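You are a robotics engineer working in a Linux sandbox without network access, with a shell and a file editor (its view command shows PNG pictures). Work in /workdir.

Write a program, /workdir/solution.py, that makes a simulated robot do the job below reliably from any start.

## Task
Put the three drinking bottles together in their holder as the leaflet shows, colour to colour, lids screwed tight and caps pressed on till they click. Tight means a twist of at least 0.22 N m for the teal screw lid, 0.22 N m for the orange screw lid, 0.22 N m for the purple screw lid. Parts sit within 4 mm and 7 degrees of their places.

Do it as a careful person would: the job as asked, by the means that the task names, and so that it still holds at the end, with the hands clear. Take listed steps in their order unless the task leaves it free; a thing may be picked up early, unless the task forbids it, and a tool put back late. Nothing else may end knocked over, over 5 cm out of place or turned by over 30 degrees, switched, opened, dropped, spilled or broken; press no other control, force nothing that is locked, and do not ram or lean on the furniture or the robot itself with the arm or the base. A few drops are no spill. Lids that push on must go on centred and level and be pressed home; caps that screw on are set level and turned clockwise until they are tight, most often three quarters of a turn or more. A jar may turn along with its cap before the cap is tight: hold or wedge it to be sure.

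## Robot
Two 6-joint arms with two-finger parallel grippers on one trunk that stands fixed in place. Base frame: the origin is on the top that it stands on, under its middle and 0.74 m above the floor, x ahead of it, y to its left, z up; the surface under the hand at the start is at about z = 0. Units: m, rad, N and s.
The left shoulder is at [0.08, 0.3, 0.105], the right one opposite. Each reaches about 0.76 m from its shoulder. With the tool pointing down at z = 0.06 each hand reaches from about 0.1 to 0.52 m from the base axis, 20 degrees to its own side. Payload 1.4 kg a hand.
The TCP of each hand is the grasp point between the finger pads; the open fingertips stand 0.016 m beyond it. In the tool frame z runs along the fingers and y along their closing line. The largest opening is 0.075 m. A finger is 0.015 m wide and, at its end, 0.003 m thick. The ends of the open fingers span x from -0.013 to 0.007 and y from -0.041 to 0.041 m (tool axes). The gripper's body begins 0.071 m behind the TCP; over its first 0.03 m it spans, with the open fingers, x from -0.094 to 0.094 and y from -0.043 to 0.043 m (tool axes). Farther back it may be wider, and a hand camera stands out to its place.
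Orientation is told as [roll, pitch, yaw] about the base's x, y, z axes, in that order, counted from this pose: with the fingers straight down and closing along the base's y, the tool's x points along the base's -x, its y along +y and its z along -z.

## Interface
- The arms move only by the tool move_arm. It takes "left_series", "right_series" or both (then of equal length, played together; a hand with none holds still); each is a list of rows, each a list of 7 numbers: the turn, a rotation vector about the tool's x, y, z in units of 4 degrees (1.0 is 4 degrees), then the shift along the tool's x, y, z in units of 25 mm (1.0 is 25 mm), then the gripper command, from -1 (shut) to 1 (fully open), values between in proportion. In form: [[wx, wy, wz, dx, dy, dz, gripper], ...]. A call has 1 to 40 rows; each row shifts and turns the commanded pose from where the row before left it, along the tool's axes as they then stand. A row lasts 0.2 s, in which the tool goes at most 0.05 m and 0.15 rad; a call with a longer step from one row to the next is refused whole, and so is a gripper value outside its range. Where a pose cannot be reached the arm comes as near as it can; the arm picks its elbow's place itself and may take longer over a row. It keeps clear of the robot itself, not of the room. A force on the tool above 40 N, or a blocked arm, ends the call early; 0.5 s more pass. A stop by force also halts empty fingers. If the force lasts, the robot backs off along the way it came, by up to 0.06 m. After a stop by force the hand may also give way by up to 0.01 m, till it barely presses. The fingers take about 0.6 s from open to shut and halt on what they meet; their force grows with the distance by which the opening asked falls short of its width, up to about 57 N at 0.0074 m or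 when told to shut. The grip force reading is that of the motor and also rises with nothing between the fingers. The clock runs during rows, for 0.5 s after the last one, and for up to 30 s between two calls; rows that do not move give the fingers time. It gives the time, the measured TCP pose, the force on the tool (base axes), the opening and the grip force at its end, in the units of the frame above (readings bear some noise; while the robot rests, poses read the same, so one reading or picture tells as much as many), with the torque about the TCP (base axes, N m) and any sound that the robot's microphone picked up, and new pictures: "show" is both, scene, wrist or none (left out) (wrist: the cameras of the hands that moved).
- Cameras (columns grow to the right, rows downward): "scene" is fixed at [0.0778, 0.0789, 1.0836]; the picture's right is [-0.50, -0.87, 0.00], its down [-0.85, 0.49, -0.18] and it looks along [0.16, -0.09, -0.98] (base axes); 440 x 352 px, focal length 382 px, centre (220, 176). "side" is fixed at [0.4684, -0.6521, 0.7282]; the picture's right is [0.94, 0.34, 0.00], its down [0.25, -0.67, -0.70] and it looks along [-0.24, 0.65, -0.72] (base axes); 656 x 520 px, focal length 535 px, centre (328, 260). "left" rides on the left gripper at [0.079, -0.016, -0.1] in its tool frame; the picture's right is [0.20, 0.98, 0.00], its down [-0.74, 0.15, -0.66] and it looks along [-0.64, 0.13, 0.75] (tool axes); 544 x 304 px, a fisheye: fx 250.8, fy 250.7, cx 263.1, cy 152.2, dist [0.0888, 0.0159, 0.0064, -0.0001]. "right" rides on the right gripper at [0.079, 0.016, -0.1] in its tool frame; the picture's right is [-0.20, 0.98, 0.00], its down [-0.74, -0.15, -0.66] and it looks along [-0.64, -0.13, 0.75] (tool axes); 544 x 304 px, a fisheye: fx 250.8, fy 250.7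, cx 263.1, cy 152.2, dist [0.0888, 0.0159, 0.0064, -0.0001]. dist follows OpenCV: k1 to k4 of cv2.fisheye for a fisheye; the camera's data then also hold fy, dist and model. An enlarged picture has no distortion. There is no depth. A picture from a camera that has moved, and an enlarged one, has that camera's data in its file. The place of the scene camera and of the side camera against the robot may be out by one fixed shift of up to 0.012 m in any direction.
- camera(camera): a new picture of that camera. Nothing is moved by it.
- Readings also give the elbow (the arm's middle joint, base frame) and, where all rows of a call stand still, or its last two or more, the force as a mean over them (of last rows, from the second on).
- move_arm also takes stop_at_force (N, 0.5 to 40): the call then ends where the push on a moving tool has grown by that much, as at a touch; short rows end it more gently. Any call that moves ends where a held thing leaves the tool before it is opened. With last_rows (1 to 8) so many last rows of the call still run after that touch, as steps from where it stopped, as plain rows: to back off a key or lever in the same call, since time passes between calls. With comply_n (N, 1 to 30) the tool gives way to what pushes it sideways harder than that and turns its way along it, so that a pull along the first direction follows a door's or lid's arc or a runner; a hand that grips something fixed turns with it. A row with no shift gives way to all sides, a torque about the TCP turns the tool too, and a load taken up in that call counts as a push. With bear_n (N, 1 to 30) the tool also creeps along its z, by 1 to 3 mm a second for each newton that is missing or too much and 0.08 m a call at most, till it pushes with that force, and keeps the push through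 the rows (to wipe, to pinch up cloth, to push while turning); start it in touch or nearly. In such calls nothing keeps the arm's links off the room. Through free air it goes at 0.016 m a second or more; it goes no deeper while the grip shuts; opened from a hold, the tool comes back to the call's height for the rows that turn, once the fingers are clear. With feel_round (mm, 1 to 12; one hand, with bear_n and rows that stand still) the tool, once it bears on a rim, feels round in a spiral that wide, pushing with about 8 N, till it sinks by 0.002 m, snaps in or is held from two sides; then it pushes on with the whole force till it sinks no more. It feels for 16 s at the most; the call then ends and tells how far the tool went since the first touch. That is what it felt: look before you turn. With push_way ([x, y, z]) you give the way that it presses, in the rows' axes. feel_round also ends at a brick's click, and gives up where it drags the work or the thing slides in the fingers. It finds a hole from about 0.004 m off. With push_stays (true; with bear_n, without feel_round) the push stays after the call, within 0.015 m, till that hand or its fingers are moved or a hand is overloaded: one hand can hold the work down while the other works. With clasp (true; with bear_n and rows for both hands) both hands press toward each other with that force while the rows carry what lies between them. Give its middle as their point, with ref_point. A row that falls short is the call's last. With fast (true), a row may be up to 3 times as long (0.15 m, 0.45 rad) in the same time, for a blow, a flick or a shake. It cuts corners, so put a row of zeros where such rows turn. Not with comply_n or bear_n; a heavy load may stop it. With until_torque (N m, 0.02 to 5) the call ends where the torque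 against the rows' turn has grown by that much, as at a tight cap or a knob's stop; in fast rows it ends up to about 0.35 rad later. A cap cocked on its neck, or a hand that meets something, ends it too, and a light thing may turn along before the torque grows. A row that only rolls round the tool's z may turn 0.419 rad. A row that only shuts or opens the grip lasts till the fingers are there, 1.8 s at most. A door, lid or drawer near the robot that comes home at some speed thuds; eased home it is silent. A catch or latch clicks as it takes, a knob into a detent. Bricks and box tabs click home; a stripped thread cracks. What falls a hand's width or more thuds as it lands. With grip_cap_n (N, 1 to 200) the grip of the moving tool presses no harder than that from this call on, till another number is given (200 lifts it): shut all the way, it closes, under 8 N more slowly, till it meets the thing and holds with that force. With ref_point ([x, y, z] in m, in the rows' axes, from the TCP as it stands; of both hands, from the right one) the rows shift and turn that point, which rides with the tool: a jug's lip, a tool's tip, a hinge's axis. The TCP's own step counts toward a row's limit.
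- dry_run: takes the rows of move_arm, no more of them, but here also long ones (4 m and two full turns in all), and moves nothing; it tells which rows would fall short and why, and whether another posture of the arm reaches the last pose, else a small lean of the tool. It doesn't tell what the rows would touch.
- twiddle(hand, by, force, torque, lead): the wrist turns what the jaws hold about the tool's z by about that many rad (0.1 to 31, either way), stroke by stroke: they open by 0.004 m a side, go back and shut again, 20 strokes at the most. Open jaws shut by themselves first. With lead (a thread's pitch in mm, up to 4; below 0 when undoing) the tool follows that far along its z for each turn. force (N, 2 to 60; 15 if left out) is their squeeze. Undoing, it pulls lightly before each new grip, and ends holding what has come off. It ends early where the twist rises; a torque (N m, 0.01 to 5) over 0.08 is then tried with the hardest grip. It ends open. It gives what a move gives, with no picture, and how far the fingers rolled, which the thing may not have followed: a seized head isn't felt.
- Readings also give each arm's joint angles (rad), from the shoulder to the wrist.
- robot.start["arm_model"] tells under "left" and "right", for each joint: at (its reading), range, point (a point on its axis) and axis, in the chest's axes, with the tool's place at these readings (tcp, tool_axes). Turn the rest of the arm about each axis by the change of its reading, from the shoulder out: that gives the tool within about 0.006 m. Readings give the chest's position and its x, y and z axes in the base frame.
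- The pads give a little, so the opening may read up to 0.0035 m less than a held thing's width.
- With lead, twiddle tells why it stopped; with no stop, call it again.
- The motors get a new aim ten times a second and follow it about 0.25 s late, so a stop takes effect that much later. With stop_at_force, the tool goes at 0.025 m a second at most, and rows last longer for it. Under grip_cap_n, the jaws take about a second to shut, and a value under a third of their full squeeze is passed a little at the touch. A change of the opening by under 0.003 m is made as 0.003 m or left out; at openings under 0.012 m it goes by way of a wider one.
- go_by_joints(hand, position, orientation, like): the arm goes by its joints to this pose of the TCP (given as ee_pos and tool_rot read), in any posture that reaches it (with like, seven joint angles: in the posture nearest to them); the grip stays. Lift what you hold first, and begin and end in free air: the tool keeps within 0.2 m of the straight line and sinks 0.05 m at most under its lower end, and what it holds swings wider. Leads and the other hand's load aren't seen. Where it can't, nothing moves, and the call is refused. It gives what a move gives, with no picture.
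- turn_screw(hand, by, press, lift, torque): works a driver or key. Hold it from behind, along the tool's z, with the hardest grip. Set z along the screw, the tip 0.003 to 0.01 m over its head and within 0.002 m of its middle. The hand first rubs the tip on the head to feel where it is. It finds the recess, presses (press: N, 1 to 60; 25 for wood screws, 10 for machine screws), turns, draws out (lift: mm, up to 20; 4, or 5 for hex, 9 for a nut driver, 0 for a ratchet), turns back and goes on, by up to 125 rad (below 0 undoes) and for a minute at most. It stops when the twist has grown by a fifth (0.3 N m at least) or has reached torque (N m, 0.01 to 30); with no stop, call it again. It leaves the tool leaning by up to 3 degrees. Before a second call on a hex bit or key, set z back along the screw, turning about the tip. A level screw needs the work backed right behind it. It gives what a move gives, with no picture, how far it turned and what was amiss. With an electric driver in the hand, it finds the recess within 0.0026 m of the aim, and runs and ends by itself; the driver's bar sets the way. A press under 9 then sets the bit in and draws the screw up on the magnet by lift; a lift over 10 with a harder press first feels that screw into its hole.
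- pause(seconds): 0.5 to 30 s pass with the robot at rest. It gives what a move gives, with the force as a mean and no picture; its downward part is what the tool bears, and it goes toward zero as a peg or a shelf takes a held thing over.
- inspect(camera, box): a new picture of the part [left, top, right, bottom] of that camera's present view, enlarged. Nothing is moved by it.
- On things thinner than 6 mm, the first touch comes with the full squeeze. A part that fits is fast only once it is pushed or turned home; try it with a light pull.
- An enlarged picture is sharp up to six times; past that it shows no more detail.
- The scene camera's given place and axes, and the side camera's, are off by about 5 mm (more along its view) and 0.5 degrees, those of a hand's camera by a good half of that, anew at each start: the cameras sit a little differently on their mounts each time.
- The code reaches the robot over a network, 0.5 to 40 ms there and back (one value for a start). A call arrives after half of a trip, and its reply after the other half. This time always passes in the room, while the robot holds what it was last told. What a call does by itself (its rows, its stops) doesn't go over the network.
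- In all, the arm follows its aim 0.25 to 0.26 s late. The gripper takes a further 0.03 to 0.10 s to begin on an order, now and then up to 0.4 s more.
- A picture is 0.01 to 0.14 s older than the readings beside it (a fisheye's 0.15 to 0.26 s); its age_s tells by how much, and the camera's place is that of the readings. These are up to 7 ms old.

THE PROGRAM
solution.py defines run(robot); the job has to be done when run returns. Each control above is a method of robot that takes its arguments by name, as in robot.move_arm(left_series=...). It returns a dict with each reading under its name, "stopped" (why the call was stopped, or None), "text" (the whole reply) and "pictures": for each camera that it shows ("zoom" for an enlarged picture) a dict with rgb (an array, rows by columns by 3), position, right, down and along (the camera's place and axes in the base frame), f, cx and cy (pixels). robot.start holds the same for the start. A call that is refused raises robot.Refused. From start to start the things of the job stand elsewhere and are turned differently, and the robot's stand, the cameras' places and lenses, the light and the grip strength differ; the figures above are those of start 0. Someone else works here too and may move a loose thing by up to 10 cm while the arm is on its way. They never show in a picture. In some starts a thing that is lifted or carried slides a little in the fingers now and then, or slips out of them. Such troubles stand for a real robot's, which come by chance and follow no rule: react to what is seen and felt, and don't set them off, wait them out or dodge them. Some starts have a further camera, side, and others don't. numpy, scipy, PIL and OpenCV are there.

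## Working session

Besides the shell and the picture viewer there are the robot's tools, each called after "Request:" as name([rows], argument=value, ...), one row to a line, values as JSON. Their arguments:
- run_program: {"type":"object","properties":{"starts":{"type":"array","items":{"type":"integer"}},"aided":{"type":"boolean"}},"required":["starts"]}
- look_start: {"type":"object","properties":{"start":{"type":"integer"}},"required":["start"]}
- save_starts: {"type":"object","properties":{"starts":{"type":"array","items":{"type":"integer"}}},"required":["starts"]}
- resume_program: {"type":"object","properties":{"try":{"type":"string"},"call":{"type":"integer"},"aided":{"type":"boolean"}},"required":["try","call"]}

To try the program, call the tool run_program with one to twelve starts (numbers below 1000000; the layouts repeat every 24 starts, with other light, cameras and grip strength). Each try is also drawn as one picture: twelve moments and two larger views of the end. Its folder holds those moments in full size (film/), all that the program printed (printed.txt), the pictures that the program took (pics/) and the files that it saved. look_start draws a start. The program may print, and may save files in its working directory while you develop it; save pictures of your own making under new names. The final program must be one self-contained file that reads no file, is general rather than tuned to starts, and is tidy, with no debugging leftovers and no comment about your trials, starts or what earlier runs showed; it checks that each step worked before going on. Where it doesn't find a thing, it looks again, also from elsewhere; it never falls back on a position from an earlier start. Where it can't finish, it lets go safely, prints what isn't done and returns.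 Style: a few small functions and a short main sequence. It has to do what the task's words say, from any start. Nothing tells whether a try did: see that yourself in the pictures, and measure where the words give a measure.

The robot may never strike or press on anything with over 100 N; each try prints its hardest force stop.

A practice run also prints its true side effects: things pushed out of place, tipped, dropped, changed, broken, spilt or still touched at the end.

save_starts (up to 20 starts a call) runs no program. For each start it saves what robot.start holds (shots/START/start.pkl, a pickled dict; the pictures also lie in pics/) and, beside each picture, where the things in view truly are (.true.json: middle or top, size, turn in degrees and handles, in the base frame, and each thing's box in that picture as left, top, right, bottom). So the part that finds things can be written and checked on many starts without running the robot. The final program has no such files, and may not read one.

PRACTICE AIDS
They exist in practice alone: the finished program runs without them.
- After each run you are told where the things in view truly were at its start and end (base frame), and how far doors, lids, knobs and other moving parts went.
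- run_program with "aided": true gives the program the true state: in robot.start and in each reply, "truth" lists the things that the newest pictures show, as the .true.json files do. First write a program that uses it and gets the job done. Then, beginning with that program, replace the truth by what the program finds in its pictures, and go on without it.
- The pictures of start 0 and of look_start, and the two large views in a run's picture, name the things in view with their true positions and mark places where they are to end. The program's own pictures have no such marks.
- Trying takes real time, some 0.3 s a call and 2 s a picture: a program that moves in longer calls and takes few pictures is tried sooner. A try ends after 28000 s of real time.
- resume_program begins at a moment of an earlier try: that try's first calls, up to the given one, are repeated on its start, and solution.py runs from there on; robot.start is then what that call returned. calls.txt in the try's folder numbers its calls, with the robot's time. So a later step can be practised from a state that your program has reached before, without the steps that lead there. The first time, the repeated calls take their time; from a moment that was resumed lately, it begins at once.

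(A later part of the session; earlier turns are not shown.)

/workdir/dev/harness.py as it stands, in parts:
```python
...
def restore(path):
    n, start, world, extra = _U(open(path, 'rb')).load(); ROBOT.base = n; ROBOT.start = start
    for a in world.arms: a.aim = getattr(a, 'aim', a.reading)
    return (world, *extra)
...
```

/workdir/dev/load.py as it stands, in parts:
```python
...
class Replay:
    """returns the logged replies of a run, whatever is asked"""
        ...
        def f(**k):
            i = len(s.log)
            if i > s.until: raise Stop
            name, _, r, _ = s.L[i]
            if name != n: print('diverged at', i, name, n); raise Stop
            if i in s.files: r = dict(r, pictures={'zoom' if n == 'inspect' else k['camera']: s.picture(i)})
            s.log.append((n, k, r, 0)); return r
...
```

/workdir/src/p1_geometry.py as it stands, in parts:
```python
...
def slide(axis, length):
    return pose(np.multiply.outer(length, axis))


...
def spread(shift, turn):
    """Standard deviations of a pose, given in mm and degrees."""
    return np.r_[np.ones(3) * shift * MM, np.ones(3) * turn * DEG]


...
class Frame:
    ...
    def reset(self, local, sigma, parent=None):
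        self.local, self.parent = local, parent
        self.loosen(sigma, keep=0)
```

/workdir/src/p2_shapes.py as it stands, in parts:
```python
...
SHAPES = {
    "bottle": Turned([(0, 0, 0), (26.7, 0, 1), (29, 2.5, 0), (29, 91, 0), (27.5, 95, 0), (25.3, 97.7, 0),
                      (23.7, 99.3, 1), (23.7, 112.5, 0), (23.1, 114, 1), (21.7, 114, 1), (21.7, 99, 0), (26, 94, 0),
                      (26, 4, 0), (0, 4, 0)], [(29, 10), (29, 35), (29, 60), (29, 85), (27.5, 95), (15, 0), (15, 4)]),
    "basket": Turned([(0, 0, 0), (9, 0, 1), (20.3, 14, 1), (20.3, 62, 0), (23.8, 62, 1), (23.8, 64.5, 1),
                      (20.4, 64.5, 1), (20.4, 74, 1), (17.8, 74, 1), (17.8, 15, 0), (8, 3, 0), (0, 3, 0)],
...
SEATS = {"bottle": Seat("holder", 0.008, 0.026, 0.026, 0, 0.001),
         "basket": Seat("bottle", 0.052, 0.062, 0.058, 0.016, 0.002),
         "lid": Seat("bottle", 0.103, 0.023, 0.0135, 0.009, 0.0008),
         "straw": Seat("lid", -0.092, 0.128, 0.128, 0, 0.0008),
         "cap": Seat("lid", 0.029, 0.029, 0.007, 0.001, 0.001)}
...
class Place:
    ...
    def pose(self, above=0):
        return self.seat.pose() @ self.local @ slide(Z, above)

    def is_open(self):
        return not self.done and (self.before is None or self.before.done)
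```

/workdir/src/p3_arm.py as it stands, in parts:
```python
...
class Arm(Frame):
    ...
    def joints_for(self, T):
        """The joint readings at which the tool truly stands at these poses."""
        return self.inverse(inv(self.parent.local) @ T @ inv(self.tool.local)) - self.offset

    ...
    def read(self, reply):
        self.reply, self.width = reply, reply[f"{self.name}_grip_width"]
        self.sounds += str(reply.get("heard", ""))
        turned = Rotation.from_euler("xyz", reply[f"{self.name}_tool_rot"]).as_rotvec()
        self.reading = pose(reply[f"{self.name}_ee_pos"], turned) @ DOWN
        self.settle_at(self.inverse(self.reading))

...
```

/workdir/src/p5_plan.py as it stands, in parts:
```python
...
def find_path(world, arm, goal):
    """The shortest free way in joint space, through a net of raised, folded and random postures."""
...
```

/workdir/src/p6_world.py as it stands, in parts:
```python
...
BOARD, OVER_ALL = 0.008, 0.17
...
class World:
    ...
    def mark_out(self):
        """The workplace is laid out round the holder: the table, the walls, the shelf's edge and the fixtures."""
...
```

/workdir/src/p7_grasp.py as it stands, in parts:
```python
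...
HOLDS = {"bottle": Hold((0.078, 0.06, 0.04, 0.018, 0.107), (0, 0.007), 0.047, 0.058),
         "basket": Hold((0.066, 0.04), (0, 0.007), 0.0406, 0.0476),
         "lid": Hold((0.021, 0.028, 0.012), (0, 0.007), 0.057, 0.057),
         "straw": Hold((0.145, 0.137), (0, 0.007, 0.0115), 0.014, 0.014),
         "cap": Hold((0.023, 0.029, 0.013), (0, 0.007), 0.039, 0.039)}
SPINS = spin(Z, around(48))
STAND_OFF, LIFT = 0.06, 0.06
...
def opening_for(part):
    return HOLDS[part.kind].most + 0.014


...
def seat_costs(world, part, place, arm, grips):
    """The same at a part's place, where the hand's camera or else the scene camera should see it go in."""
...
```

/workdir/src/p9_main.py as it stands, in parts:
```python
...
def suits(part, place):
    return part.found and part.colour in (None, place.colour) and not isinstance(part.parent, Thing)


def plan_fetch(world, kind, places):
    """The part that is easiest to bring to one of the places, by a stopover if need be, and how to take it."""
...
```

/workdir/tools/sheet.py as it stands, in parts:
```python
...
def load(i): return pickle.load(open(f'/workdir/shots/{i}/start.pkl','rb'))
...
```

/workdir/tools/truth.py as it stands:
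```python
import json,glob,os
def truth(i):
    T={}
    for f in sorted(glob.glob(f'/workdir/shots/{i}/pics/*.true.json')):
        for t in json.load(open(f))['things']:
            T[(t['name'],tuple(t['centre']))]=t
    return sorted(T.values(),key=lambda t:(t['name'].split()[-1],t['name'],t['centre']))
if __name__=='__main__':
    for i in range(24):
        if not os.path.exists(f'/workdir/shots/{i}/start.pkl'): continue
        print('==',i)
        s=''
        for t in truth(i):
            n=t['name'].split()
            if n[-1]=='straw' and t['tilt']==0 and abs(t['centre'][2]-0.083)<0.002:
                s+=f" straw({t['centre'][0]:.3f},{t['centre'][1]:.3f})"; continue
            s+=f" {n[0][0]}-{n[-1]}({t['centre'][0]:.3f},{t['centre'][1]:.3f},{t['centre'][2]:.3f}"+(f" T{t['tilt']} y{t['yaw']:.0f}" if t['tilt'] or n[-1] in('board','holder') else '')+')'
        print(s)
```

```bash
cd /workdir; cat src/p8*.py src/p9*.py; cat dev/harness.py dev/full.py
```

```text
# ---------------------------------------------------------------------------------------------- handling

def reach_for(world, arm, part, anchor, grip):
    """Bring the open fingers round a part, with two looks on the way; the grip is given in the anchor's axes."""
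    planned = anchor.pose()
    arm.set_fingers(opening_for(part))
    travel(world, arm, arm.joints_for(planned @ grip @ slide(Z, -STAND_OFF)))
    for back in (0.025, 0):
        shown = part in world.look_at(arm, [part])
        if not shown or any(t.found and t.trust < LOST and not t.parent for t in world.needed):
            part.doubt()
            raise Trouble(f"the {part.name} or a thing beside it does not show where it was")
        goal = spun_like(anchor.pose(), planned) @ grip
        if arm.glide(goal @ slide(Z, -back)):
            raise Trouble(f"the hand met something on its way to the {part.name}")
    arm.settle_on(goal)


def close_on(arm, part):
    arm.set_fingers(0)
    note("width", arm.width, arm.reply[f"{arm.name}_finger_force"])
    if not HOLDS[part.kind].least - 8 * MM < arm.width < HOLDS[part.kind].most + 5 * MM:
        part.doubt()
        raise Trouble(f"the fingers closed to {arm.width / MM:.0f} mm on the {part.name}")


def pick(world, arm, part, grip):
    """Grip a part and lift it. From then on it rides with the tool, centred between the fingers."""
    reach_for(world, arm, part, part, grip)
    close_on(arm, part)
    if part.shape is SHAPES["sleeved straw"]:
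        sleeve = Thing(world.belief, "sleeve")
        sleeve.reset(part.pose(), spread(1, 1))
        part.shape, sleeve.found, sleeve.trust = SHAPES["straw"], True, SURE
        world.things.append(sleeve)
    held = inv(arm.tool.pose()) @ part.pose()
    centre = carry(held, inv(held)[2, 3] * Z[None])[0]
    held = pose(centre * [1, 0, 1], np.cross(held[:3, 2], held[:3, 2] * [1, 0, 1])) @ pose(-centre) @ held
    part.reset(held, spread(0, 0), arm.tool)
    part.loosen_in(arm.tool.pose(), spread([2, 0.6, 2], [1.5, 2.5, 1.5]))
    arm.load, arm.tries = part, 0
    carry_to(arm, slide(Z, LIFT) @ part.pose())


def holds(arm):
    return arm.width > HOLDS[arm.load.kind].least - 9 * MM


def carry_to(arm, T, **options):
    """Move the held part along a straight line to a pose."""
    stopped = arm.glide(spun_like(T, arm.load.pose()) @ inv(arm.load.local), **options)
    if not holds(arm):
        raise Trouble(f"the {arm.load.name} slipped out of the fingers")
    if stopped:
        raise Trouble(f"the {arm.load.name} met something: {stopped}")


def bring_over(world, arm, T, costs, rise):
    """Carry the held part to a point over a pose, turned as the costs favour."""
    travel(world, arm, arm.joints_for(slide(Z, rise) @ T @ SPINS[costs.argmin()] @ inv(arm.load.local)))


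def misfit(part, T):
    """How far a part is beside and above a pose, and how far it leans from it."""
    here = inv(T) @ part.pose()
    return norm(here[:2, 3]), here[2, 3], angle_between(here[:3, 2], Z)


def watch(world, arm, *others):
    """Look at the held part, which may have slid in the fingers, and at what lies round its foot."""
    part = arm.load
    part.jolt(0.5)
    shown = world.look_at(arm, [part, *others], part.pose()[:3, 3] + 0.04 * grid(*[(-1, 1)] * 3))
    if part not in shown:
        part.jolt(10)
        shown = world.look_at(arm, [part, *others])
    if part not in shown:
        raise Trouble(f"the {part.name} does not show in the fingers")
    return shown


def line_up(world, arm, place, height, tolerance):
    """Hold the part about that high over its place, and correct and look until it is centred and level."""
    part = arm.load
    for _ in range(5):
        for sink in np.linspace(3 * MM, 0, 5):
            carry_to(arm, place.pose(height + sink))
            beside, above, _ = misfit(part, place.pose())
            if beside < 0.7 * tolerance and above < height + 5 * MM:
                break
        watch(world, arm, place.seat)
        beside, above, lean = misfit(part, place.pose())
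        note("line up", np.array([beside / MM, above / MM, lean / DEG]))
        if beside < tolerance and lean < 1.2 * DEG:
            return


def ease_in(arm, place, height, step):
    """Lower the held part to a height over its place in steps, each of which centres it anew, or till it sticks."""
    above, behind = misfit(arm.load, place.pose())[1], 0
    while above > height + MM and behind < 0.014:
        aim = max(above - max(3 * MM, min(step, (above - height) / 2)), height - MM)
        carry_to(arm, place.pose(aim))
        above = misfit(arm.load, place.pose())[1]
        behind += above - aim
    return above


def touch_down(arm, T):
    """Lower the held part a little beyond a pose, so that it bears lightly on what it meets, and ease off."""
    carry_to(arm, slide(Z, -6 * MM) @ T, push=downward(0), spacing=0.012)
    arm.follow([arm.q], push=downward(0))


def insert(world, arm, place):
    """Line the held part up with its place and lower it in; where it lands on the rim, try anew."""
    part, seat, heights = arm.load, place.seat, SEATS[arm.load.kind]
    seat.jolt(0.5)
    seat.trust = SURE
    if seat not in watch(world, arm, seat) and seat.trust < SURE / 2:
        seat.doubt()
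        raise Trouble(f"the {seat.name} does not show where it was")
    if heights.clear - heights.fit > 8 * MM:
        line_up(world, arm, place, heights.clear + 6 * MM, 2.5 * MM)
    trial = max(heights.fit - 0.01, heights.leave + MM * (part.kind == "cap"))
    for _ in range(4):
        line_up(world, arm, place, heights.fit + 4 * MM, heights.play)
        ease_in(arm, place, trial, 3 * MM)
        seat.jolt(0.5)
        watch(world, arm, seat)
        beside, above, lean = misfit(part, place.pose())
        note("trial", np.array([beside / MM, above / MM, lean / DEG]), truth_of(part.kind))
        entered = above < (heights.fit + trial) / 2
        if entered and ease_in(arm, place, heights.leave + 3 * MM, heights.fit / 10) < heights.leave + 8 * MM:
            return touch_down(arm, place.pose(heights.leave))
    raise Trouble(f"the {part.name} does not go in")


def open_and_leave(arm):
    arm.set_fingers(arm.gape)
    arm.glide(arm.tool.pose() @ slide(Z, -STAND_OFF))


def let_go(arm, local, parent=None):
    """Open the fingers and back away along them; the part is expected to settle at that pose."""
    part, arm.load = arm.load, None
    part.reset(local, spread([1.5, 1.5, 3], 1.5), parent)
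    open_and_leave(arm)


def confirm(world, arm, place, highest):
    """See that the part which the hand has left sits at its place; if not, it counts as loose again."""
    part = place.part
    world.holder.jolt(1)
    shown = part in world.look_at(arm, [part, place.seat]) or any(examine(world, part) for _ in range(3))
    beside, above, lean = misfit(part, place.pose())
    note("confirm", part.name, shown, np.array([beside / MM, above / MM, lean / DEG]), truth_of(part.kind))
    if not shown or beside > 4 * MM or above > highest or lean > 6 * DEG:
        place.part, part.mishaps = None, part.mishaps + 1
        part.attach(None) if shown else world.lose(part)
        raise Trouble(f"the {part.name} does not sit at its place")
    part.local = slide(Z, max(-above - MM, 0)) @ part.local


def set_aside(world, arm, place):
    """Put the held part down on the bare table, where a new grip can take it on to its place."""
    part, grip = arm.load, inv(arm.load.local)[None]
    T = plan_stopover(world, part, [Take(0, arm, grip)], place)[2]
    part.mishaps += 1
    if T is None:
        raise Trouble(f"no place to put the {part.name} down")
    note("set aside", T[:3, 2:].T)
    bring_over(world, arm, T, table_costs(world, part, T, arm, grip), LIFT)
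    with contextlib.suppress(Trouble):
        watch(world, arm)
    carry_to(arm, slide(Z, 8 * MM) @ T)
    touch_down(arm, T)
    let_go(arm, part.pose())
    part.doubt()


def draw_back(world, arm):
    """After trouble, give up a load that has slipped, and leave a tight spot."""
    slipped = arm.load and not holds(arm)
    if slipped:
        world.lose(arm.load)
        arm.load = None
    if not arm.load:
        arm.set_fingers(arm.gape)
    for _ in range(5):
        if clearance(world, arm, arm.q[None], arm.width, arm.carried())[0] < PATH_MARGIN:
            here = arm.tool.pose()
            arm.glide(slide(Z, 0.03) @ here if arm.load or slipped else here @ slide(Z, -0.03))


# ---------------------------------------------------------------------------------------------- fastening

TIGHT, FREE_TURNS, MOST_TURNS = 0.3, 2.3, 7


def twist_once(arm, path, push):
    """One clockwise stroke under a push; returns the twist at its end, by the torque read and the wrist's lag."""
    stopped = arm.follow(path, push=downward(push), rest=2)
    lag = Rotation.from_matrix((arm.reading @ inv(arm.frames(path[-1])[-1]))[:3, :3]).as_rotvec()[2]
    twist = (arm.reply[f"{arm.name}_torque"][2] + STIFFNESS[-1] * lag) / 2
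    arm.follow([arm.q] if stopped else path[-1:], push=downward(0))
    if stopped:
        raise Trouble(f"the stroke was stopped: {stopped}")
    return twist


def screw_tight(world, place):
    """Turn a lid stroke by stroke till the twist stays high; a firm push keeps the bottle from turning along."""
    lid, bottle = place.part, place.seat
    arm, stroke = plan_stroke(world, lid)
    note("stroke", arm.name, len(stroke), stroke[0][:3, 2])
    reach_for(world, arm, lid, bottle, stroke[0])
    poses, twists = bottle.pose() @ stroke, [0]
    path = arm.joints_for(poses)
    for turns in np.arange(0, MOST_TURNS, (len(stroke) - 1) / len(SPINS)):
        close_on(arm, lid)
        twists.append(twist_once(arm, path, LID_PUSH if turns > FREE_TURNS or max(twists) > TIGHT / 2 else 8))
        note("twist", round(turns, 2), round(twists[-1], 3))
        if min(twists[-2:]) > TIGHT:
            break
        arm.set_fingers(arm.gape)
        arm.follow(path[::-1])
        arm.settle_on(poses[0])
    lid.reset(place.local @ slide(Z, 2 * MM), spread([1, 1, 4], 1), bottle)
    open_and_leave(arm)
    confirm(world, arm, place, highest=8 * MM)
    if min(twists[-2:]) < TIGHT or misfit(lid, place.pose())[1] > 3 * MM:
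        raise Trouble(f"the {lid.name} is not tight")


def press_home(arm):
    """Press the gripped cap down, harder each time, as far as the arm allows. True if it clicks."""
    q = arm.q
    for force in (CAP_PUSH, 22, 30):
        if "snap" not in arm.sounds and (force == CAP_PUSH or arm.give(q, force) < 1):
            arm.follow(np.linspace(q, arm.strained(q, downward(force)), 5)[1:], rest=2, push=downward(0))
            arm.follow([q], push=downward(0))
    return "snap" in arm.sounds


def press_again(world, place):
    """Grip a cap that has not clicked with the arm that can press hardest there, and press it home."""
    cap = place.part
    _, arm, grip = best_take(ways_to_take(world, cap, cap.pose()),
                             lambda arm, grips: hold_costs(world, arm, cap, cap.pose(), grips, 0, 22))
    if arm is None:
        raise Trouble(f"no room to press the {cap.name}")
    reach_for(world, arm, cap, cap, grip)
    arm.sounds = ""
    close_on(arm, cap)
    clicked = press_home(arm)
    open_and_leave(arm)
    confirm(world, arm, place, highest=4 * MM)
    if not clicked:
        raise Trouble(f"the {cap.name} does not click")


# ---------------------------------------------------------------------------------------------- the job

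MOST_TRIES = 14


def suits(part, place):
    return part.found and part.colour in (None, place.colour) and not isinstance(part.parent, Thing)


def plan_fetch(world, kind, places):
    """The part that is easiest to bring to one of the places, by a stopover if need be, and how to take it."""
    ways = {part: ways_to_take(world, part, part.pose(), (0, 6 * MM, -6 * MM)) for part in world.parts[kind]
            if any(suits(part, place) for place in places)}
    pairs = [(part, place) for part in ways for place in places if ways[part] and suits(part, place)]
    takes = [best_take(ways[part], functools.partial(seat_costs, world, part, place)) for part, place in pairs]
    best = cheapest((take.cost, take, part) for take, (part, _) in zip(takes, pairs))
    for part, place in pairs:
        if best[0] > min(way.cost.min() for way in ways[part]) + 6:
            cost, take, _ = plan_stopover(world, part, ways[part], place)
            best = cheapest([best, (cost + 1, take, part)])
    if not np.isfinite(best[0]):
        raise Trouble(f"no {kind} is to be seen and reached")
    note("plan", best[2].name, best[0], best[1].arm.name, best[1].grip[:3, 2:].T.ravel(), best[2].pose()[:3, 2:].T.ravel())
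    return best[1:]


def fetch(world, kind, places):
    take, part = plan_fetch(world, kind, places)
    try:
        pick(world, take.arm, part, take.grip)
    except Trouble:
        part.mishaps += 1
        raise
    return take.arm


def deliver(world, arm, places):
    """Put the held part in the best of its places, or down for a new grip if this one suits none."""
    part, seat = arm.load, SEATS[arm.load.kind]
    choices = [(seat_costs(world, part, place, arm, inv(part.local)[None]), place) for place in places if suits(part, place)]
    costs, place = min(choices, key=lambda choice: choice[0].min())
    arm.tries += 1
    if not np.isfinite(costs.min()) or arm.tries % 3 == 0:
        return set_aside(world, arm, place)
    costs += min(arm.tries - 1, 3) * world.random.random(costs.shape)
    bring_over(world, arm, place.pose(), costs, seat.clear + 0.03)
    arm.sounds = ""
    insert(world, arm, place)
    fast = press_home(arm) if part.kind == "cap" else part.kind != "lid"
    place.part, rest = part, seat.leave * (part.kind == "lid")
    let_go(arm, place.local @ slide(Z, rest), place.seat)
    confirm(world, arm, place, highest=rest + 3.5 * MM)
    place.done = fast


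def advance(world, kind, places):
    """Do the next thing for one step of the leaflet: fasten a part that is in place, or bring the next one."""
    survey(world)
    placed = next((place for place in places if place.part), None)
    if placed:
        {"lid": screw_tight, "cap": press_again}.get(kind, lambda *_: None)(world, placed)
        placed.done = True
    else:
        deliver(world, next((arm for arm in world.arms if arm.load), None) or fetch(world, kind, places), places)


def attempt(world, action, *arguments):
    """Run an action; after trouble, bring the hands into the clear. True if there was none."""
    try:
        action(world, *arguments)
        return True
    except (Trouble, world.robot.Refused) as trouble:
        print(f"Trouble: {trouble}.")
        note("TROUBLE", trouble)
    for arm in world.arms:
        with contextlib.suppress(Trouble, world.robot.Refused):
            draw_back(world, arm)
    return False


def clear_hands(world):
    for arm in world.arms:
        if arm.load:
            set_aside(world, arm, None)
    park(world, *world.arms)


def unfold(world):
    for arm in world.arms:
        stops = [arm.q, arm.q - 0.6 * np.eye(6)[1], arm.parked * [0, 1, 1, 1, 1, 1], arm.parked]
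        arm.follow(np.vstack([arm.sweep(a, b, 0.04) for a, b in zip(stops, stops[1:])]))


def assemble(world):
    """Go through the leaflet's steps; a second round takes up what could not be done at first."""
    for kind, places in 2 * list(world.places.items()):
        for _ in range(MOST_TRIES):
            if any(place.is_open() for place in places):
                checkpoint(world, f"{kind}_{len(ROBOT.log) - 1 + ROBOT.base}")
                attempt(world, advance, kind, [place for place in places if place.is_open()])
        any(attempt(world, clear_hands) for _ in range(3))
    undone = [place.name for places in world.places.values() for place in places if not place.done]
    print("Not done: " + ", ".join(undone) if undone else "All three bottles are put together.")


# ---- development harness
import sys, pickle, io, time, os
sys.path[:0] = ['/workdir/dev', '/workdir/tools']
from base import Rec
from dbg import short, overlay
np.set_printoptions(precision=4, suppress=True, linewidth=200)
LOG = open('notes.txt', 'a')
ROBOT = None
def note(*a):
    if a[0] == 'TROUBLE':
        ROBOT.troubles = getattr(ROBOT, 'troubles', 0) + 1 if 'troubles' in ROBOT.__dict__ else 1
        if ROBOT.troubles > MAX_TROUBLES: print(*a, file=LOG, flush=True); raise SystemError('too many troubles')
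    print(f'[{len(ROBOT.log) - 1 + ROBOT.base}]', *a, file=LOG, flush=True)
class _P(pickle.Pickler):
    def persistent_id(s, o):
        if o is ROBOT: return ('robot', 0)
        if isinstance(o, type) and globals().get(o.__name__) is o and o.__module__ == __name__: return ('cls', o.__name__)
        if isinstance(o, Shape): return ('shape', [k for k, v in SHAPES.items() if v is o][0])
        if isinstance(o, Fit): return ('none', 0)
class _U(pickle.Unpickler):
    def persistent_load(s, p): return {'robot': lambda: ROBOT, 'cls': lambda: globals()[p[1]], 'shape': lambda: SHAPES[p[1]], 'none': lambda: None}[p[0]]()
def checkpoint(world, tag, *extra):
    n = len(ROBOT.log) - 1 + ROBOT.base
    _P(open(f'ck_{tag}.pkl', 'wb')).dump((n, ROBOT.start, world, extra)); note('checkpoint', tag)
def restore(path):
    n, start, world, extra = _U(open(path, 'rb')).load(); ROBOT.base = n; ROBOT.start = start
    for a in world.arms: a.aim = getattr(a, 'aim', a.reading)
    return (world, *extra)
_follow_things = World.follow_things
os.makedirs('ov', exist_ok=True)
def _ft(self, view, first=()):
    for t in self.things: t.fit = None
    r = _follow_things(self, view, first)
    cam = 'scene' if view.camera is self.scene else 'hand'
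    note('  see', cam, ' '.join(f"{short(t)}{'' if t in r else '!'}:{t.fit.quality * 100:.0f}" if t.fit else f'{short(t)}:none' for t in self.things if t.fit or t in first))
    cv2.imwrite(f'ov/{len(ROBOT.log) - 1 + ROBOT.base:04d}.jpg', overlay(view, 1))
    return r
World.follow_things = _ft
_take_in = World.take_in
def _ti(self, view):
    before = {t for t in self.things if t.found}
    _take_in(self, view)
    after = {t for t in self.things if t.found}
    if before != after:
        note('  found', *[f'{short(t)}{t.middle().round(3)}z{t.pose()[2, 2]:.2f}' for t in after - before], 'lost', *map(short, before - after), 'missing', *[short(t) for t in self.needed if not t.found])
        cv2.imwrite(f'ov/{len(ROBOT.log) - 1 + ROBOT.base:04d}.jpg', overlay(view, 1))
World.take_in = _ti
_follow = Arm.follow
def _fo(self, path, rest=1, **o):
    r = _follow(self, path, rest, **o)
    if len(path) or r or 'sound' in self.reply['text']:
        path = path if len(path) else [self.q]
        e = step_between(self.frames(path[-1])[-1], self.reading); R = self.reading[:3, :3]
        note('  move', self.name, len(path), 'err', (R @ e[:3] / MM).round(1), (R @ e[3:] / DEG).round(1), 'F', self.reply[self.name + '_wrist_force'], 'T', self.reply[self.name + '_torque'], 'w', self.width, 'push' if o.get('push') is not None else '', [l[:110] for l in self.reply['text'].split('\n') if not l.startswith(('clock', 'left', 'right', 'chest', 'stops so'))] or '')
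    return r
Arm.follow = _fo
def start_dev(robot):
    global ROBOT
    ROBOT = Rec(robot); ROBOT.base = 0
    return ROBOT
def end_dev():
    slim = [(n, k, {a: b for a, b in r.items() if a != 'pictures'} if i and not KEEP else r, dt) for i, (n, k, r, dt) in enumerate(ROBOT.log)]
    pickle.dump(slim, open('log.pkl', 'wb'))
KEEP = False
MAX_TROUBLES = 6

def truth_of(*names):
    for n, k, r, _ in ROBOT.log[::-1]:
        if 'truth' in r and r.get('pictures'):
            return [(t['name'], t['centre'], t['yaw'], t['tilt']) for t in r['truth'] if any(x in t['name'] for x in names)]
def run(robot):
    robot = start_dev(robot)
    try:
        world = World(robot)
        unfold(world)
        assemble(world)
    finally:
        end_dev()
```

```bash
cd /workdir; export OMP_NUM_THREADS=1 OPENBLAS_NUM_THREADS=1; cat dev/t_path.py; cat dev/load.py; cat tools/build.sh
```

```text
exec(open('/workdir/dev/load.py').read())
def parts_of(w,arm,q,load=None):
    centres,radii=arm.balls(q,arm.width,arm.carried())
    G={'floor':(centres[...,5:,2]-radii[5:]).min(-1)-w.floor,'self':self_clearance(w,arm,q,centres,radii)}
    pts=centres.reshape(-1,3)
    G['wall']=((w.walls-pts[:,:2]).min(1).reshape(centres.shape[:-1])-radii).min(-1)
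    for t in w.obstacles():
        if not t.rides_on(arm): G[t.name]=np.minimum(G.get(t.name,1),(t.shape.distance(carry(inv(t.pose()),pts)).reshape(centres.shape[:-1])-radii).min(-1))
    return G
_fp=find_path
def find_path(w,arm,goal):
    try: return _fp(w,arm,goal)
    except Trouble:
        print('FAIL',arm.name,arm.q.round(2),goal.round(2),arm.tool_at(arm.q)[:3,3],arm.tool_at(goal)[:3,3],'floor',w.floor)
        q=np.linspace(arm.q,goal,11)
        for n,g in parts_of(w,arm,q).items():
            if g.min()<0.03: print('   ',n,(g*1000).round())
        raise
for run,n in [a.split(':') for a in sys.argv[1:]]:
    replay(run,int(n))
"""offline loader: exec the src modules + harness in this namespace"""
import sys, glob, os, tempfile, time, pickle, json
sys.path[:0] = ['/workdir/dev', '/workdir/tools']
os.makedirs('/tmp/w', exist_ok=True); os.chdir('/tmp/w')
exec(''.join(open(f).read() for f in sorted(glob.glob('/workdir/src/p[1-9]*.py'))) + open('/workdir/dev/harness.py').read())
class _R:
    log = [0]; base = 0; start = None
    class Refused(Exception): pass
ROBOT = _R()
from truth import truth
from dbg import nearest, report
def note(*a): print('   ', *a)

class Stop(BaseException): pass
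class Replay:
    """returns the logged replies of a run, whatever is asked"""
    class Refused(Exception): pass
    def __init__(s, run):
        s.dir = f'/workdir/runs/{run}'; s.L = pickle.load(open(s.dir + '/log.pkl', 'rb'))
        s.start = s.L[0][2]; s.base = 0; s.until = 10 ** 9
        files = sorted((f for f in glob.glob(s.dir + '/pics/*.png') if not os.path.basename(f).startswith('000')), key=lambda f: int(os.path.basename(f).split('_')[0]))
        calls = [i for i, l in enumerate(s.L) if l[0] in ('inspect', 'camera')]
        assert len(files) == len(calls), (len(files), len(calls))
        s.files = dict(zip(calls, files))
    def picture(s, i):
        p = json.load(open(s.files[i][:-3] + 'json')); p['rgb'] = cv2.imread(s.files[i])[..., ::-1].copy()
        return p
    def __getattr__(s, n):
        if n.startswith('__') or n == 'troubles': raise AttributeError(n)
        def f(**k):
            i = len(s.log)
            if i > s.until: raise Stop
            name, _, r, _ = s.L[i]
            if name != n: print('diverged at', i, name, n); raise Stop
            if i in s.files: r = dict(r, pictures={'zoom' if n == 'inspect' else k['camera']: s.picture(i)})
            s.log.append((n, k, r, 0)); return r
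        return f
VIEWS = {}
_vi = View.__init__
def _vinit(self, world, picture, camera, offset):
    _vi(self, world, picture, camera, offset)
    if picture is not ROBOT.start['pictures'].get('scene') and all(picture is not p for p in ROBOT.start['pictures'].values()):
        VIEWS['last'] = self
        if len(ROBOT.log) - 1 == VIEWS.get('stop'): raise Stop
View.__init__ = _vinit
def replay(run, until, view=False, ck=None):
    """the world as it stood after call `until` (with view: just as that call's picture came in)"""
    global ROBOT
    ROBOT = Replay(run)
    cks = {int(f.split('_')[-1][:-4]): f for f in glob.glob(ROBOT.dir + '/ck_*_*.pkl')}
    n = max(k for k in cks if k < until) if ck is None else ck
    w, = restore(cks[n]); ROBOT.base = 0; ROBOT.log = ROBOT.L[:n + 1]; ROBOT.until = until
    VIEWS['stop'] = until if view else None
    kind = os.path.basename(cks[n]).split('_')[1]
    try:
        while True: attempt(w, advance, kind, [p for p in w.places[kind] if p.is_open()])
    except Stop: pass
    VIEWS['stop'] = None
    return w
def sig(t, other=None):
    H = t.jacobian_against(other); return np.sqrt(np.diag(H @ t.belief.P @ H.T)) / spread(1, 1)
def show(view, name='m', sc=1):
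    cv2.imwrite(f'/workdir/view/{name}.png', overlay(view, sc))
#!/bin/bash
cd /workdir; cat src/p[1-9]*.py dev/harness.py "$@" > solution.py; python -m py_compile solution.py
```

```bash
cd /workdir; export OMP_NUM_THREADS=1 OPENBLAS_NUM_THREADS=1; cat > dev/t_path2.py <<'EOF'
exec(open('/workdir/dev/load.py').read())
for run in sys.argv[1:]:
    ROBOT = Replay(run); ROBOT.log=[0]
    cks = sorted(glob.glob(ROBOT.dir + '/ck_*_*.pkl'), key=lambda f:int(f.split('_')[-1][:-4]))
    for ck in cks[1::3]:
        w, = restore(ck); w.fixtures=[]; w.mark_out(); w.floor=BOARD
        for a in w.arms: a.q=a.parked; a.tries=0; a.width=0.06
        kind=os.path.basename(ck).split('_')[1]
        places=[p for p in w.places[kind] if p.is_open() and not p.part]
        if not places: continue
        try: take,part=plan_fetch(w,kind,places)
        except Trouble as e: print(run,ck[-20:],e); continue
        arm=take.arm; out=[]
        def go(goal):
            t=time.process_time()
            try:
                p=find_path(w,arm,goal); L=norm(np.diff(np.vstack([arm.q,p]),axis=0),axis=1).sum()
                out.append(f'{len(p)}rows L{L:.1f}/{norm(goal-arm.q):.1f} {time.process_time()-t:.1f}s')
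            except Trouble as e: out.append(f'FAIL {time.process_time()-t:.1f}s')
            arm.q=goal
        arm.width=opening_for(part)
        go(arm.joints_for(part.pose()@take.grip@slide(Z,-STAND_OFF)))
        arm.q=arm.joints_for(slide(Z,LIFT)@part.pose()@take.grip); arm.width=HOLDS[kind].most
        if kind=='straw': part.shape=SHAPES['straw']
        part.reset(inv(take.grip),spread(0,0),arm.tool); arm.load=part
        ch=[(seat_costs(w,part,p,arm,take.grip[None]),p) for p in places if suits(part,p)]
        c,p=min(ch,key=lambda x:x[0].min())
        if np.isfinite(c.min()):
            go(arm.joints_for(slide(Z,SEATS[kind].clear+0.03)@p.pose()@SPINS[c.argmin()]@take.grip))
        arm.load=None; part.reset(p.local,spread(0,0),p.seat); arm.width=opening_for(part)
        if np.isfinite(c.min()):
            arm.q=arm.joints_for(p.pose(SEATS[kind].leave)@SPINS[c.argmin()]@take.grip@slide(Z,-STAND_OFF))
            go(arm.parked)
        print(run,os.path.basename(ck),arm.name,' | '.join(out),flush=True)
EOF
sed -i 's/^def note(\*a): print.*/def note(*a):\n    if not os.environ.get("QUIET"): print("   ", *a)/' dev/load.py
export QUIET=1; (python dev/t_path2.py 024_start1 024_start7 024_start0 024_start4 > /tmp/o1.txt 2>&1 &  python dev/t_path2.py 024_start15 024_start19 024_start21 > /tmp/o2.txt 2>&1; wait); cat /tmp/o1.txt /tmp/o2.txt
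```

```text
Traceback (most recent call last):
  File "/workdir/dev/t_path2.py", line 6, in <module>
    w, = restore(ck); w.fixtures=[]; w.mark_out(); w.floor=BOARD
         ~~~~~~~^^^^
  File "<string>", line 1748, in restore
  File "<string>", line 1743, in persistent_load
  File "<string>", line 1743, in <lambda>
KeyError: 'next workplace'
Traceback (most recent call last):
  File "/workdir/dev/t_path2.py", line 6, in <module>
    w, = restore(ck); w.fixtures=[]; w.mark_out(); w.floor=BOARD
         ~~~~~~~^^^^
  File "<string>", line 1748, in restore
  File "<string>", line 1743, in persistent_load
  File "<string>", line 1743, in <lambda>
KeyError: 'next workplace'
```

```bash
cd /workdir; export OMP_NUM_THREADS=1 OPENBLAS_NUM_THREADS=1; sed -i "s/'shape': lambda: SHAPES\[p\[1\]\]/'shape': lambda: SHAPES.get(p[1], SHAPES['next job'])/" dev/harness.py
export QUIET=1; (python dev/t_path2.py 024_start1 024_start7 024_start0 024_start4 > /tmp/o1.txt 2>&1 &  python dev/t_path2.py 024_start15 024_start19 024_start21 > /tmp/o2.txt 2>&1; wait); cat /tmp/o1.txt /tmp/o2.txt
```

```text
024_start1 ck_bottle_44.pkl left 12rows L1.4/1.4 0.2s | 8rows L0.7/0.7 0.1s | 17rows L1.9/1.8 0.3s
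024_start1 ck_basket_165.pkl right 41rows L3.4/3.2 1.4s | 5rows L0.4/0.4 0.1s | 31rows L2.9/2.9 0.3s
024_start1 ck_basket_258.pkl left 6rows L2.1/2.1 0.0s | 16rows L1.6/1.6 0.4s | 15rows L1.8/1.8 0.0s
024_start1 ck_lid_427.pkl left 35rows L3.0/2.8 0.9s | 14rows L1.9/1.9 0.1s | 12rows L1.6/1.6 0.0s
024_start1 ck_straw_731.pkl left 33rows L2.9/2.9 0.8s | 17rows L2.2/2.2 0.1s | 19rows L1.8/1.8 0.0s
024_start1 ck_cap_873.pkl left 23rows L2.8/2.6 0.9s | 6rows L0.9/0.8 0.1s | 16rows L2.1/2.1 0.0s
024_start7 ck_bottle_52.pkl left 9rows L1.1/1.1 0.0s | 15rows L1.6/1.6 0.1s | 18rows L2.1/2.1 0.4s
024_start7 ck_basket_184.pkl left 6rows L1.3/1.3 0.0s | 13rows L1.7/1.6 0.1s | 15rows L1.8/1.8 0.0s
024_start7 ck_lid_277.pkl right 19rows L2.5/2.4 0.4s | 8rows L1.5/1.5 0.1s | 25rows L2.8/2.7 0.6s
024_start7 ck_lid_409.pkl left 25rows L3.4/3.3 0.7s | 10rows L2.2/2.2 0.1s | 17rows L2.0/2.0 0.0s
024_start7 ck_lid_513.pkl left 26rows L2.8/2.7 0.7s | 15rows L2.6/2.6 0.1s | 12rows L1.6/1.6 0.0s
024_start7 ck_lid_589.pkl left 31rows L2.9/2.7 0.7s | 15rows L2.6/2.6 0.1s | 12rows L1.6/1.6 0.0s
024_start0 ck_bottle_54.pkl right 30rows L2.8/2.7 1.0s | 21rows L2.3/2.0 0.6s | 34rows L3.1/3.0 0.5s
024_start0 ck_basket_200.pkl right 36rows L3.1/3.1 0.1s | 10rows L1.2/1.2 0.1s | 19rows L2.5/2.5 0.0s
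024_start0 ck_lid_327.pkl right 17rows L1.6/1.6 0.0s | 14rows L2.3/2.2 0.4s | 25rows L2.6/2.6 0.0s
024_start0 ck_lid_540.pkl right 14rows L2.2/2.2 0.0s | 9rows L1.1/0.7 0.3s | 17rows L2.1/2.1 0.0s
024_start0 ck_straw_703.pkl right 11rows L2.0/2.0 0.0s | 12rows L1.3/1.2 0.2s | 23rows L2.6/2.5 0.5s
024_start0 ck_cap_834.pkl right 7rows L2.1/2.1 0.0s | 16rows L2.3/2.3 0.1s | 24rows L2.5/2.5 0.1s
024_start4 ck_bottle_64.pkl left 10rows L1.3/1.3 0.1s | 16rows L1.5/1.3 0.6s | 20rows L2.3/2.3 0.3s
024_start4 ck_basket_187.pkl left 6rows L1.6/1.6 0.0s | 13rows L1.3/1.3 0.1s | 16rows L2.0/2.0 0.0s
024_start4 ck_basket_279.pkl left 24rows L2.7/2.7 0.0s | 18rows L1.6/1.3 0.7s | 20rows L3.3/3.2 0.3s
024_start4 ck_basket_312.pkl left 24rows L2.7/2.7 0.0s | 17rows L1.6/1.3 0.5s | 19rows L3.2/3.2 0.4s
024_start15 ck_bottle_28.pkl left 18rows L2.7/2.0 1.1s | 9rows L0.7/0.5 0.2s | 23rows L2.7/2.3 1.4s
024_start15 ck_basket_161.pkl right 29rows L3.1/3.0 0.5s | 12rows L1.1/1.1 0.1s | 19rows L2.5/2.5 0.0s
024_start15 ck_basket_275.pkl right 9rows L2.0/2.0 0.0s | 25rows L2.7/2.3 0.8s | 17rows L3.2/3.2 0.3s
024_start15 ck_lid_379.pkl right 10rows L1.4/1.4 0.0s | 14rows L1.6/1.5 0.3s | 20rows L2.3/2.3 0.0s
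024_start15 ck_lid_569.pkl right 9rows L1.7/1.7 0.0s | 7rows L0.9/0.9 0.1s | 15rows L1.8/1.8 0.0s
024_start15 ck_straw_777.pkl left 30rows L4.0/3.3 1.2s | 10rows L1.8/1.8 0.0s | 23rows L3.3/3.2 0.5s
024_start15 ck_cap_913.pkl right 6rows L1.3/1.3 0.0s | 15rows L2.0/2.0 0.1s | 15rows L1.9/1.9 0.0s
024_start15 ck_cap_1034.pkl right 9rows L1.4/1.4 0.0s
024_start19 ck_bottle_58.pkl left 12rows L1.5/1.4 0.4s | 15rows L1.2/0.7 0.6s | 19rows L2.1/2.1 0.4s
024_start19 ck_basket_178.pkl left 7rows L1.7/1.7 0.1s | 16rows L1.6/1.6 0.2s | 17rows L2.3/2.3 0.0s
024_start19 ck_basket_290.pkl left 11rows L1.7/1.7 0.0s | 26rows L2.8/2.7 0.5s | 20rows L3.4/3.4 0.3s
024_start19 ck_lid_457.pkl left 29rows L2.9/2.8 0.9s | 8rows L1.2/1.1 0.2s | 17rows L2.0/2.0 0.0s
024_start19 ck_lid_606.pkl left 33rows L3.0/2.8 1.1s | 10rows L1.3/1.3 0.2s | 17rows L2.0/2.0 0.0s
024_start19 ck_straw_785.pkl right 18rows L2.8/2.8 0.4s | 7rows L0.8/0.8 0.1s | 20rows L3.0/3.0 0.0s
024_start19 ck_cap_927.pkl left 27rows L2.8/2.7 0.8s | 7rows L0.7/0.6 0.2s | 18rows L2.3/2.3 0.0s
024_start21 ck_bottle_62.pkl left 18rows L2.1/1.7 0.8s | 16rows L1.5/1.5 0.1s | 28rows L3.3/2.8 1.7s
024_start21 ck_basket_209.pkl left 18rows L2.7/2.5 0.3s | 12rows L1.7/1.5 0.2s | 31rows L3.1/2.8 0.8s
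024_start21 ck_lid_363.pkl right 9rows L1.5/1.5 0.0s | 16rows L1.6/1.4 0.3s | 19rows L2.3/2.3 0.0s
024_start21 ck_lid_567.pkl right 11rows L1.8/1.8 0.0s | 10rows L1.1/0.9 0.2s | 16rows L2.0/2.0 0.0s
024_start21 ck_straw_806.pkl right 11rows L2.3/2.3 0.0s | 12rows L1.4/1.1 0.2s | 19rows L2.8/2.8 0.0s
024_start21 ck_cap_964.pkl right 7rows L1.2/1.2 0.0s | 8rows L1.2/1.2 0.0s | 14rows L1.8/1.8 0.0s
```

```bash
cd /workdir; sed -i 's/^MAX_TROUBLES = 6/MAX_TROUBLES = 8/' dev/harness.py; tools/build.sh dev/full.py; df -h /workdir | tail -1; du -sh runs
```

```text
/dev/vda        252G  4.4G   77G   6% /
2.7G	runs
```

Request:
run_program(starts=[4,31,13,26,27,32,35,38,16,42,30,36], aided=true)

```text
start 4: the program crashed; ended at 1228 s after 1005 calls; force stops 0; side effects: none; picture: runs/025_start4/film.png
truly, at the start (base frame, m): teal drinking bottle middle [0.581, 0.463, 0.029], turned -93.0 degrees; white fruit basket middle [0.173, 0.428, 0.037], turned -155.0 degrees; white straw middle [0.456, -0.107, 0.083], turned -89.0 degrees; orange drinking bottle middle [0.477, 0.291, 0.065], turned -101.0 degrees; white fruit basket middle [0.248, 0.398, 0.045], turned 88.0 degrees; white straw middle [0.457, -0.183, 0.083], turned -89.0 degrees; purple drinking bottle middle [0.398, 0.502, 0.065], turned -95.0 degrees; white fruit basket middle [0.255, 0.214, 0.021], turned 1.0 degrees; white straw middle [0.46, -0.259, 0.083], turned -92.0 degrees; teal screw lid middle [0.358, -0.283, 0.026], turned 164.0 degrees; teal dust cap middle [0.245, -0.26, 0.026], turned -167.0 degrees; orange screw lid middle [0.368, -0.081, 0.026], turned -14.0 degrees; orange dust cap middle [0.214, -0.177, 0.023], turned 117.0 degrees; purple screw lid middle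 [0.518, -0.224, 0.023], turned 120.0 degrees; purple dust cap middle [0.294, -0.122, 0.026], turned -127.0 degrees; grey straw board middle [0.365, -0.184, 0.027], turned -89.0 degrees
truly, at the end (base frame, m): teal drinking bottle middle [0.351, 0.193, 0.065], turned 129.0 degrees; white fruit basket middle [0.351, 0.022, 0.097], turned -23.0 degrees; white straw middle [0.35, 0.022, 0.093], turned -63.0 degrees; orange drinking bottle middle [0.35, 0.107, 0.065], turned 61.0 degrees; white fruit basket middle [0.35, 0.106, 0.097], turned -89.0 degrees; white straw middle [0.351, 0.107, 0.093], turned -62.0 degrees; purple drinking bottle middle [0.35, 0.022, 0.065], turned 83.0 degrees; white fruit basket middle [0.351, 0.193, 0.097], turned -110.0 degrees; white straw middle [0.478, -0.174, 0.014], turned -175.0 degrees; teal screw lid middle [0.351, 0.193, 0.128], turned 52.0 degrees; teal dust cap middle [0.241, -0.262, 0.026], turned -170.0 degrees; orange screw lid middle [0.35, 0.107, 0.128], turned 169.0 degrees; orange dust cap middle [0.21, -0.175, 0.023], turned 118.0 degrees; purple screw lid middle [0.35, 0.022, 0.128], turned 48.0 degrees; purple dust cap middle [0.295, -0.128, 0.026], turned -127.0 degrees; yellow tube plug middle [0.197, -0.562, 0.008], turned -90.0 degrees
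Trouble: the straw slipped out of the fingers.
Trouble: no straw is to be seen and reached.
Trouble: no straw is to be seen and reached.
Trouble: no straw is to be seen and reached.
Trouble: no straw is to be seen and reached.
Trouble: no straw is to be seen and reached.
Trouble: no straw is to be seen and reached.
Trouble: no straw is to be seen and reached.
Trouble: no straw is to be seen and reached.
Traceback (most recent call last):
  File "solution.py", line 1687, in attempt
    action(world, *arguments)
    ~~~~~~^^^^^^^^^^^^^^^^^^^
  File "solution.py", line 1681, in advance
    deliver(world, next((arm for arm in world.arms if arm.load), None) or fetch(world, kind, places), places)
                                                                          ~~~~~^^^^^^^^^^^^^^^^^^^^^
  File "solution.py", line 1645, in fetch
    take, part = plan_fetch(world, kind, places)
                 ~~~~~~~~~~^^^^^^^^^^^^^^^^^^^^^
  File "solution.py", line 1639, in plan_fetch
    raise Trouble(f"no {kind} is to be seen and reached")
<run_path>.Trouble: no straw is to be seen and reached

During handling of the above exception, another exception occurred:

Traceback (most recent call last):
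  File "solution.py", line 1798, in run
    assemble(world)
    ~~~~~~~~^^^^^^^
  File "solution.py", line 1717, in assemble
    attempt(world, advance, kind, [place for place in places if place.is_open()])
    ~~~~~~~^^^^^^^^^^^^^^^^^^^^^^^^^^^^^^^^^^^^^^^^^^^^^^^^^^^^^^^^^^^^^^^^^^^^^^
  File "solution.py", line 1691, in attempt
    note("TROUBLE", trouble)
    ~~~~^^^^^^^^^^^^^^^^^^^^
  File "solution.py", line 1734, in note
    if ROBOT.troubles > MAX_TROUBLES: print(*a, file=LOG, flush=True); raise SystemError('too many troubles')
                                                                       ^^^^^^^^^^^^^^^^^^^^^^^^^^^^^^^^^^^^^^
SystemError: too many troubles

start 31: the program ran to its end; ended at 1519 s after 1259 calls; force stops 0; side effects: none; picture: runs/025_start31/film.png
truly, at the start (base frame, m): teal drinking bottle middle [0.368, 0.458, 0.065], turned 177.0 degrees; white fruit basket middle [0.265, 0.63, 0.037], turned -90.0 degrees; white straw middle [0.401, 0.007, 0.083], turned -87.0 degrees; orange drinking bottle middle [0.465, 0.3, 0.029], turned -177.0 degrees; white fruit basket middle [0.193, 0.589, 0.045], turned -177.0 degrees; white straw middle [0.405, -0.069, 0.083], turned -87.0 degrees; purple drinking bottle middle [0.357, 0.598, 0.065], turned 103.0 degrees; white fruit basket middle [0.197, 0.296, 0.021], turned -178.0 degrees; white straw middle [0.409, -0.145, 0.083], turned -87.0 degrees; teal screw lid middle [0.467, -0.126, 0.024], turned 15.0 degrees; teal dust cap middle [0.178, -0.212, 0.022], turned -66.0 degrees; orange screw lid middle [0.339, 0.015, 0.026], turned -154.0 degrees; orange dust cap middle [0.229, -0.078, 0.026], turned -87.0 degrees; purple screw lid middle [0.343, -0.079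, 0.026], turned 90.0 degrees; purple dust cap middle [0.181, -0.025, 0.026], turned -10.0 degrees; wooden bottle holder middle [0.29, 0.208, 0.017], turned -90.0 degrees
truly, at the end (base frame, m): teal drinking bottle middle [0.3, 0.294, 0.065], turned 7.0 degrees; white fruit basket middle [0.3, 0.294, 0.097], turned 117.0 degrees; white straw middle [0.301, 0.207, 0.093], turned -75.0 degrees; orange drinking bottle middle [0.3, 0.208, 0.065], turned 80.0 degrees; white fruit basket middle [0.299, 0.123, 0.097], turned -146.0 degrees; white straw middle [0.3, 0.294, 0.093], turned -43.0 degrees; purple drinking bottle middle [0.299, 0.123, 0.065], turned 156.0 degrees; white fruit basket middle [0.301, 0.207, 0.097], turned 85.0 degrees; white straw middle [0.3, 0.122, 0.093], turned -97.0 degrees; teal screw lid middle [0.3, 0.294, 0.128], turned -52.0 degrees; teal dust cap middle [0.3, 0.294, 0.158], turned 90.0 degrees; orange screw lid middle [0.3, 0.208, 0.128], turned 111.0 degrees; orange dust cap middle [0.3, 0.208, 0.158], turned -46.0 degrees; purple screw lid middle [0.299, 0.123, 0.128], turned -121.0 degrees; purple dust cap middle [0.299, 0.123, 0.158], turned 17.0 degrees; yellow tube plug middle [0.147, -0.462, 0.008], turned -90.0 degrees
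Trouble: the basket or a thing beside it does not show where it was.
Trouble: the basket does not go in.
Trouble: the basket does not go in.
All three bottles are put together.

start 13: the program crashed; ended at 2253 s after 1552 calls; force stops 0; side effects: none; picture: runs/025_start13/film.png
truly, at the start (base frame, m): teal drinking bottle middle [0.419, 0.403, 0.065], turned -89.0 degrees; white fruit basket middle [0.234, 0.358, 0.045], turned 118.0 degrees; white straw middle [0.461, -0.111, 0.083], turned -87.0 degrees; orange drinking bottle middle [0.452, 0.291, 0.065], turned 18.0 degrees; white fruit basket middle [0.23, 0.439, 0.045], turned -88.0 degrees; white straw middle [0.465, -0.187, 0.083], turned -87.0 degrees; purple drinking bottle middle [0.584, 0.405, 0.029], turned -98.0 degrees; white fruit basket middle [0.227, 0.266, 0.037], turned 67.0 degrees; white straw middle [0.468, -0.263, 0.083], turned -87.0 degrees; teal screw lid middle [0.381, -0.267, 0.026], turned -87.0 degrees; teal dust cap middle [0.298, -0.123, 0.026], turned -155.0 degrees; orange screw lid middle [0.397, -0.107, 0.026], turned 26.0 degrees; orange dust cap middle [0.248, -0.281, 0.026], turned -157.0 degrees; purple screw lid middle [0.378, -0.191, 0.026], turned -87.0 degrees; purple dust cap middle [0.156, -0.107, 0.018], turned 174.0 degrees; grey straw board middle [0.373, -0.191, 0.027], turned -87.0 degrees
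truly, at the end (base frame, m): teal drinking bottle middle [0.35, 0.194, 0.065], turned 9.0 degrees; white fruit basket middle [0.351, 0.108, 0.097], turned 94.0 degrees; white straw middle [0.468, -0.112, 0.083], turned -88.0 degrees; orange drinking bottle middle [0.351, 0.108, 0.065], turned -23.0 degrees; white fruit basket middle [0.35, 0.021, 0.097], turned -20.0 degrees; white straw middle [0.471, -0.188, 0.083], turned -88.0 degrees; purple drinking bottle middle [0.35, 0.022, 0.065], turned 95.0 degrees; white fruit basket middle [0.35, 0.194, 0.097], turned -172.0 degrees; white straw middle [0.475, -0.264, 0.083], turned -88.0 degrees; teal screw lid middle [0.35, 0.194, 0.128], turned 104.0 degrees; teal dust cap middle [0.305, -0.124, 0.026], turned -155.0 degrees; orange screw lid middle [0.197, -0.124, 0.018], turned -54.0 degrees; orange dust cap middle [0.254, -0.283, 0.026], turned -158.0 degrees; purple screw lid middle [0.35, 0.022, 0.128], turned 116.0 degrees; purple dust cap middle [0.145, -0.103, 0.018], turned 174.0 degrees; yellow tube middle [0.085, -0.602, 0.004]
Trouble: the basket does not sit at its place.
Trouble: the basket does not sit at its place.
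Trouble: the basket does not sit at its place.
Trouble: the basket does not sit at its place.
Trouble: the orange lid met something: stopped in row 2 (right hand): the arm was blocked; the commanded pose is now the measured one.
Trouble: the orange lid met something: stopped in row 2 (right hand): the arm was blocked; the commanded pose is now the measured one.
Trouble: no lid is to be seen and reached.
Trouble: no lid is to be seen and reached.
Trouble: no lid is to be seen and reached.
Traceback (most recent call last):
  File "solution.py", line 1687, in attempt
    action(world, *arguments)
    ~~~~~~^^^^^^^^^^^^^^^^^^^
  File "solution.py", line 1681, in advance
    deliver(world, next((arm for arm in world.arms if arm.load), None) or fetch(world, kind, places), places)
                                                                          ~~~~~^^^^^^^^^^^^^^^^^^^^^
  File "solution.py", line 1645, in fetch
    take, part = plan_fetch(world, kind, places)
                 ~~~~~~~~~~^^^^^^^^^^^^^^^^^^^^^
  File "solution.py", line 1639, in plan_fetch
    raise Trouble(f"no {kind} is to be seen and reached")
<run_path>.Trouble: no lid is to be seen and reached

During handling of the above exception, another exception occurred:

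Traceback (most recent call last):
  File "solution.py", line 1798, in run
    assemble(world)
    ~~~~~~~~^^^^^^^
  File "solution.py", line 1717, in assemble
    attempt(world, advance, kind, [place for place in places if place.is_open()])
    ~~~~~~~^^^^^^^^^^^^^^^^^^^^^^^^^^^^^^^^^^^^^^^^^^^^^^^^^^^^^^^^^^^^^^^^^^^^^^
  File "solution.py", line 1691, in attempt
    note("TROUBLE", trouble)
    ~~~~^^^^^^^^^^^^^^^^^^^^
  File "solution.py", line 1734, in note
    if ROBOT.troubles > MAX_TROUBLES: print(*a, file=LOG, flush=True); raise SystemError('too many troubles')
                                                                       ^^^^^^^^^^^^^^^^^^^^^^^^^^^^^^^^^^^^^^
SystemError: too many troubles

start 26: the program ran to its end; ended at 1398 s after 1197 calls; force stops 0; side effects: none; picture: runs/025_start26/film.png
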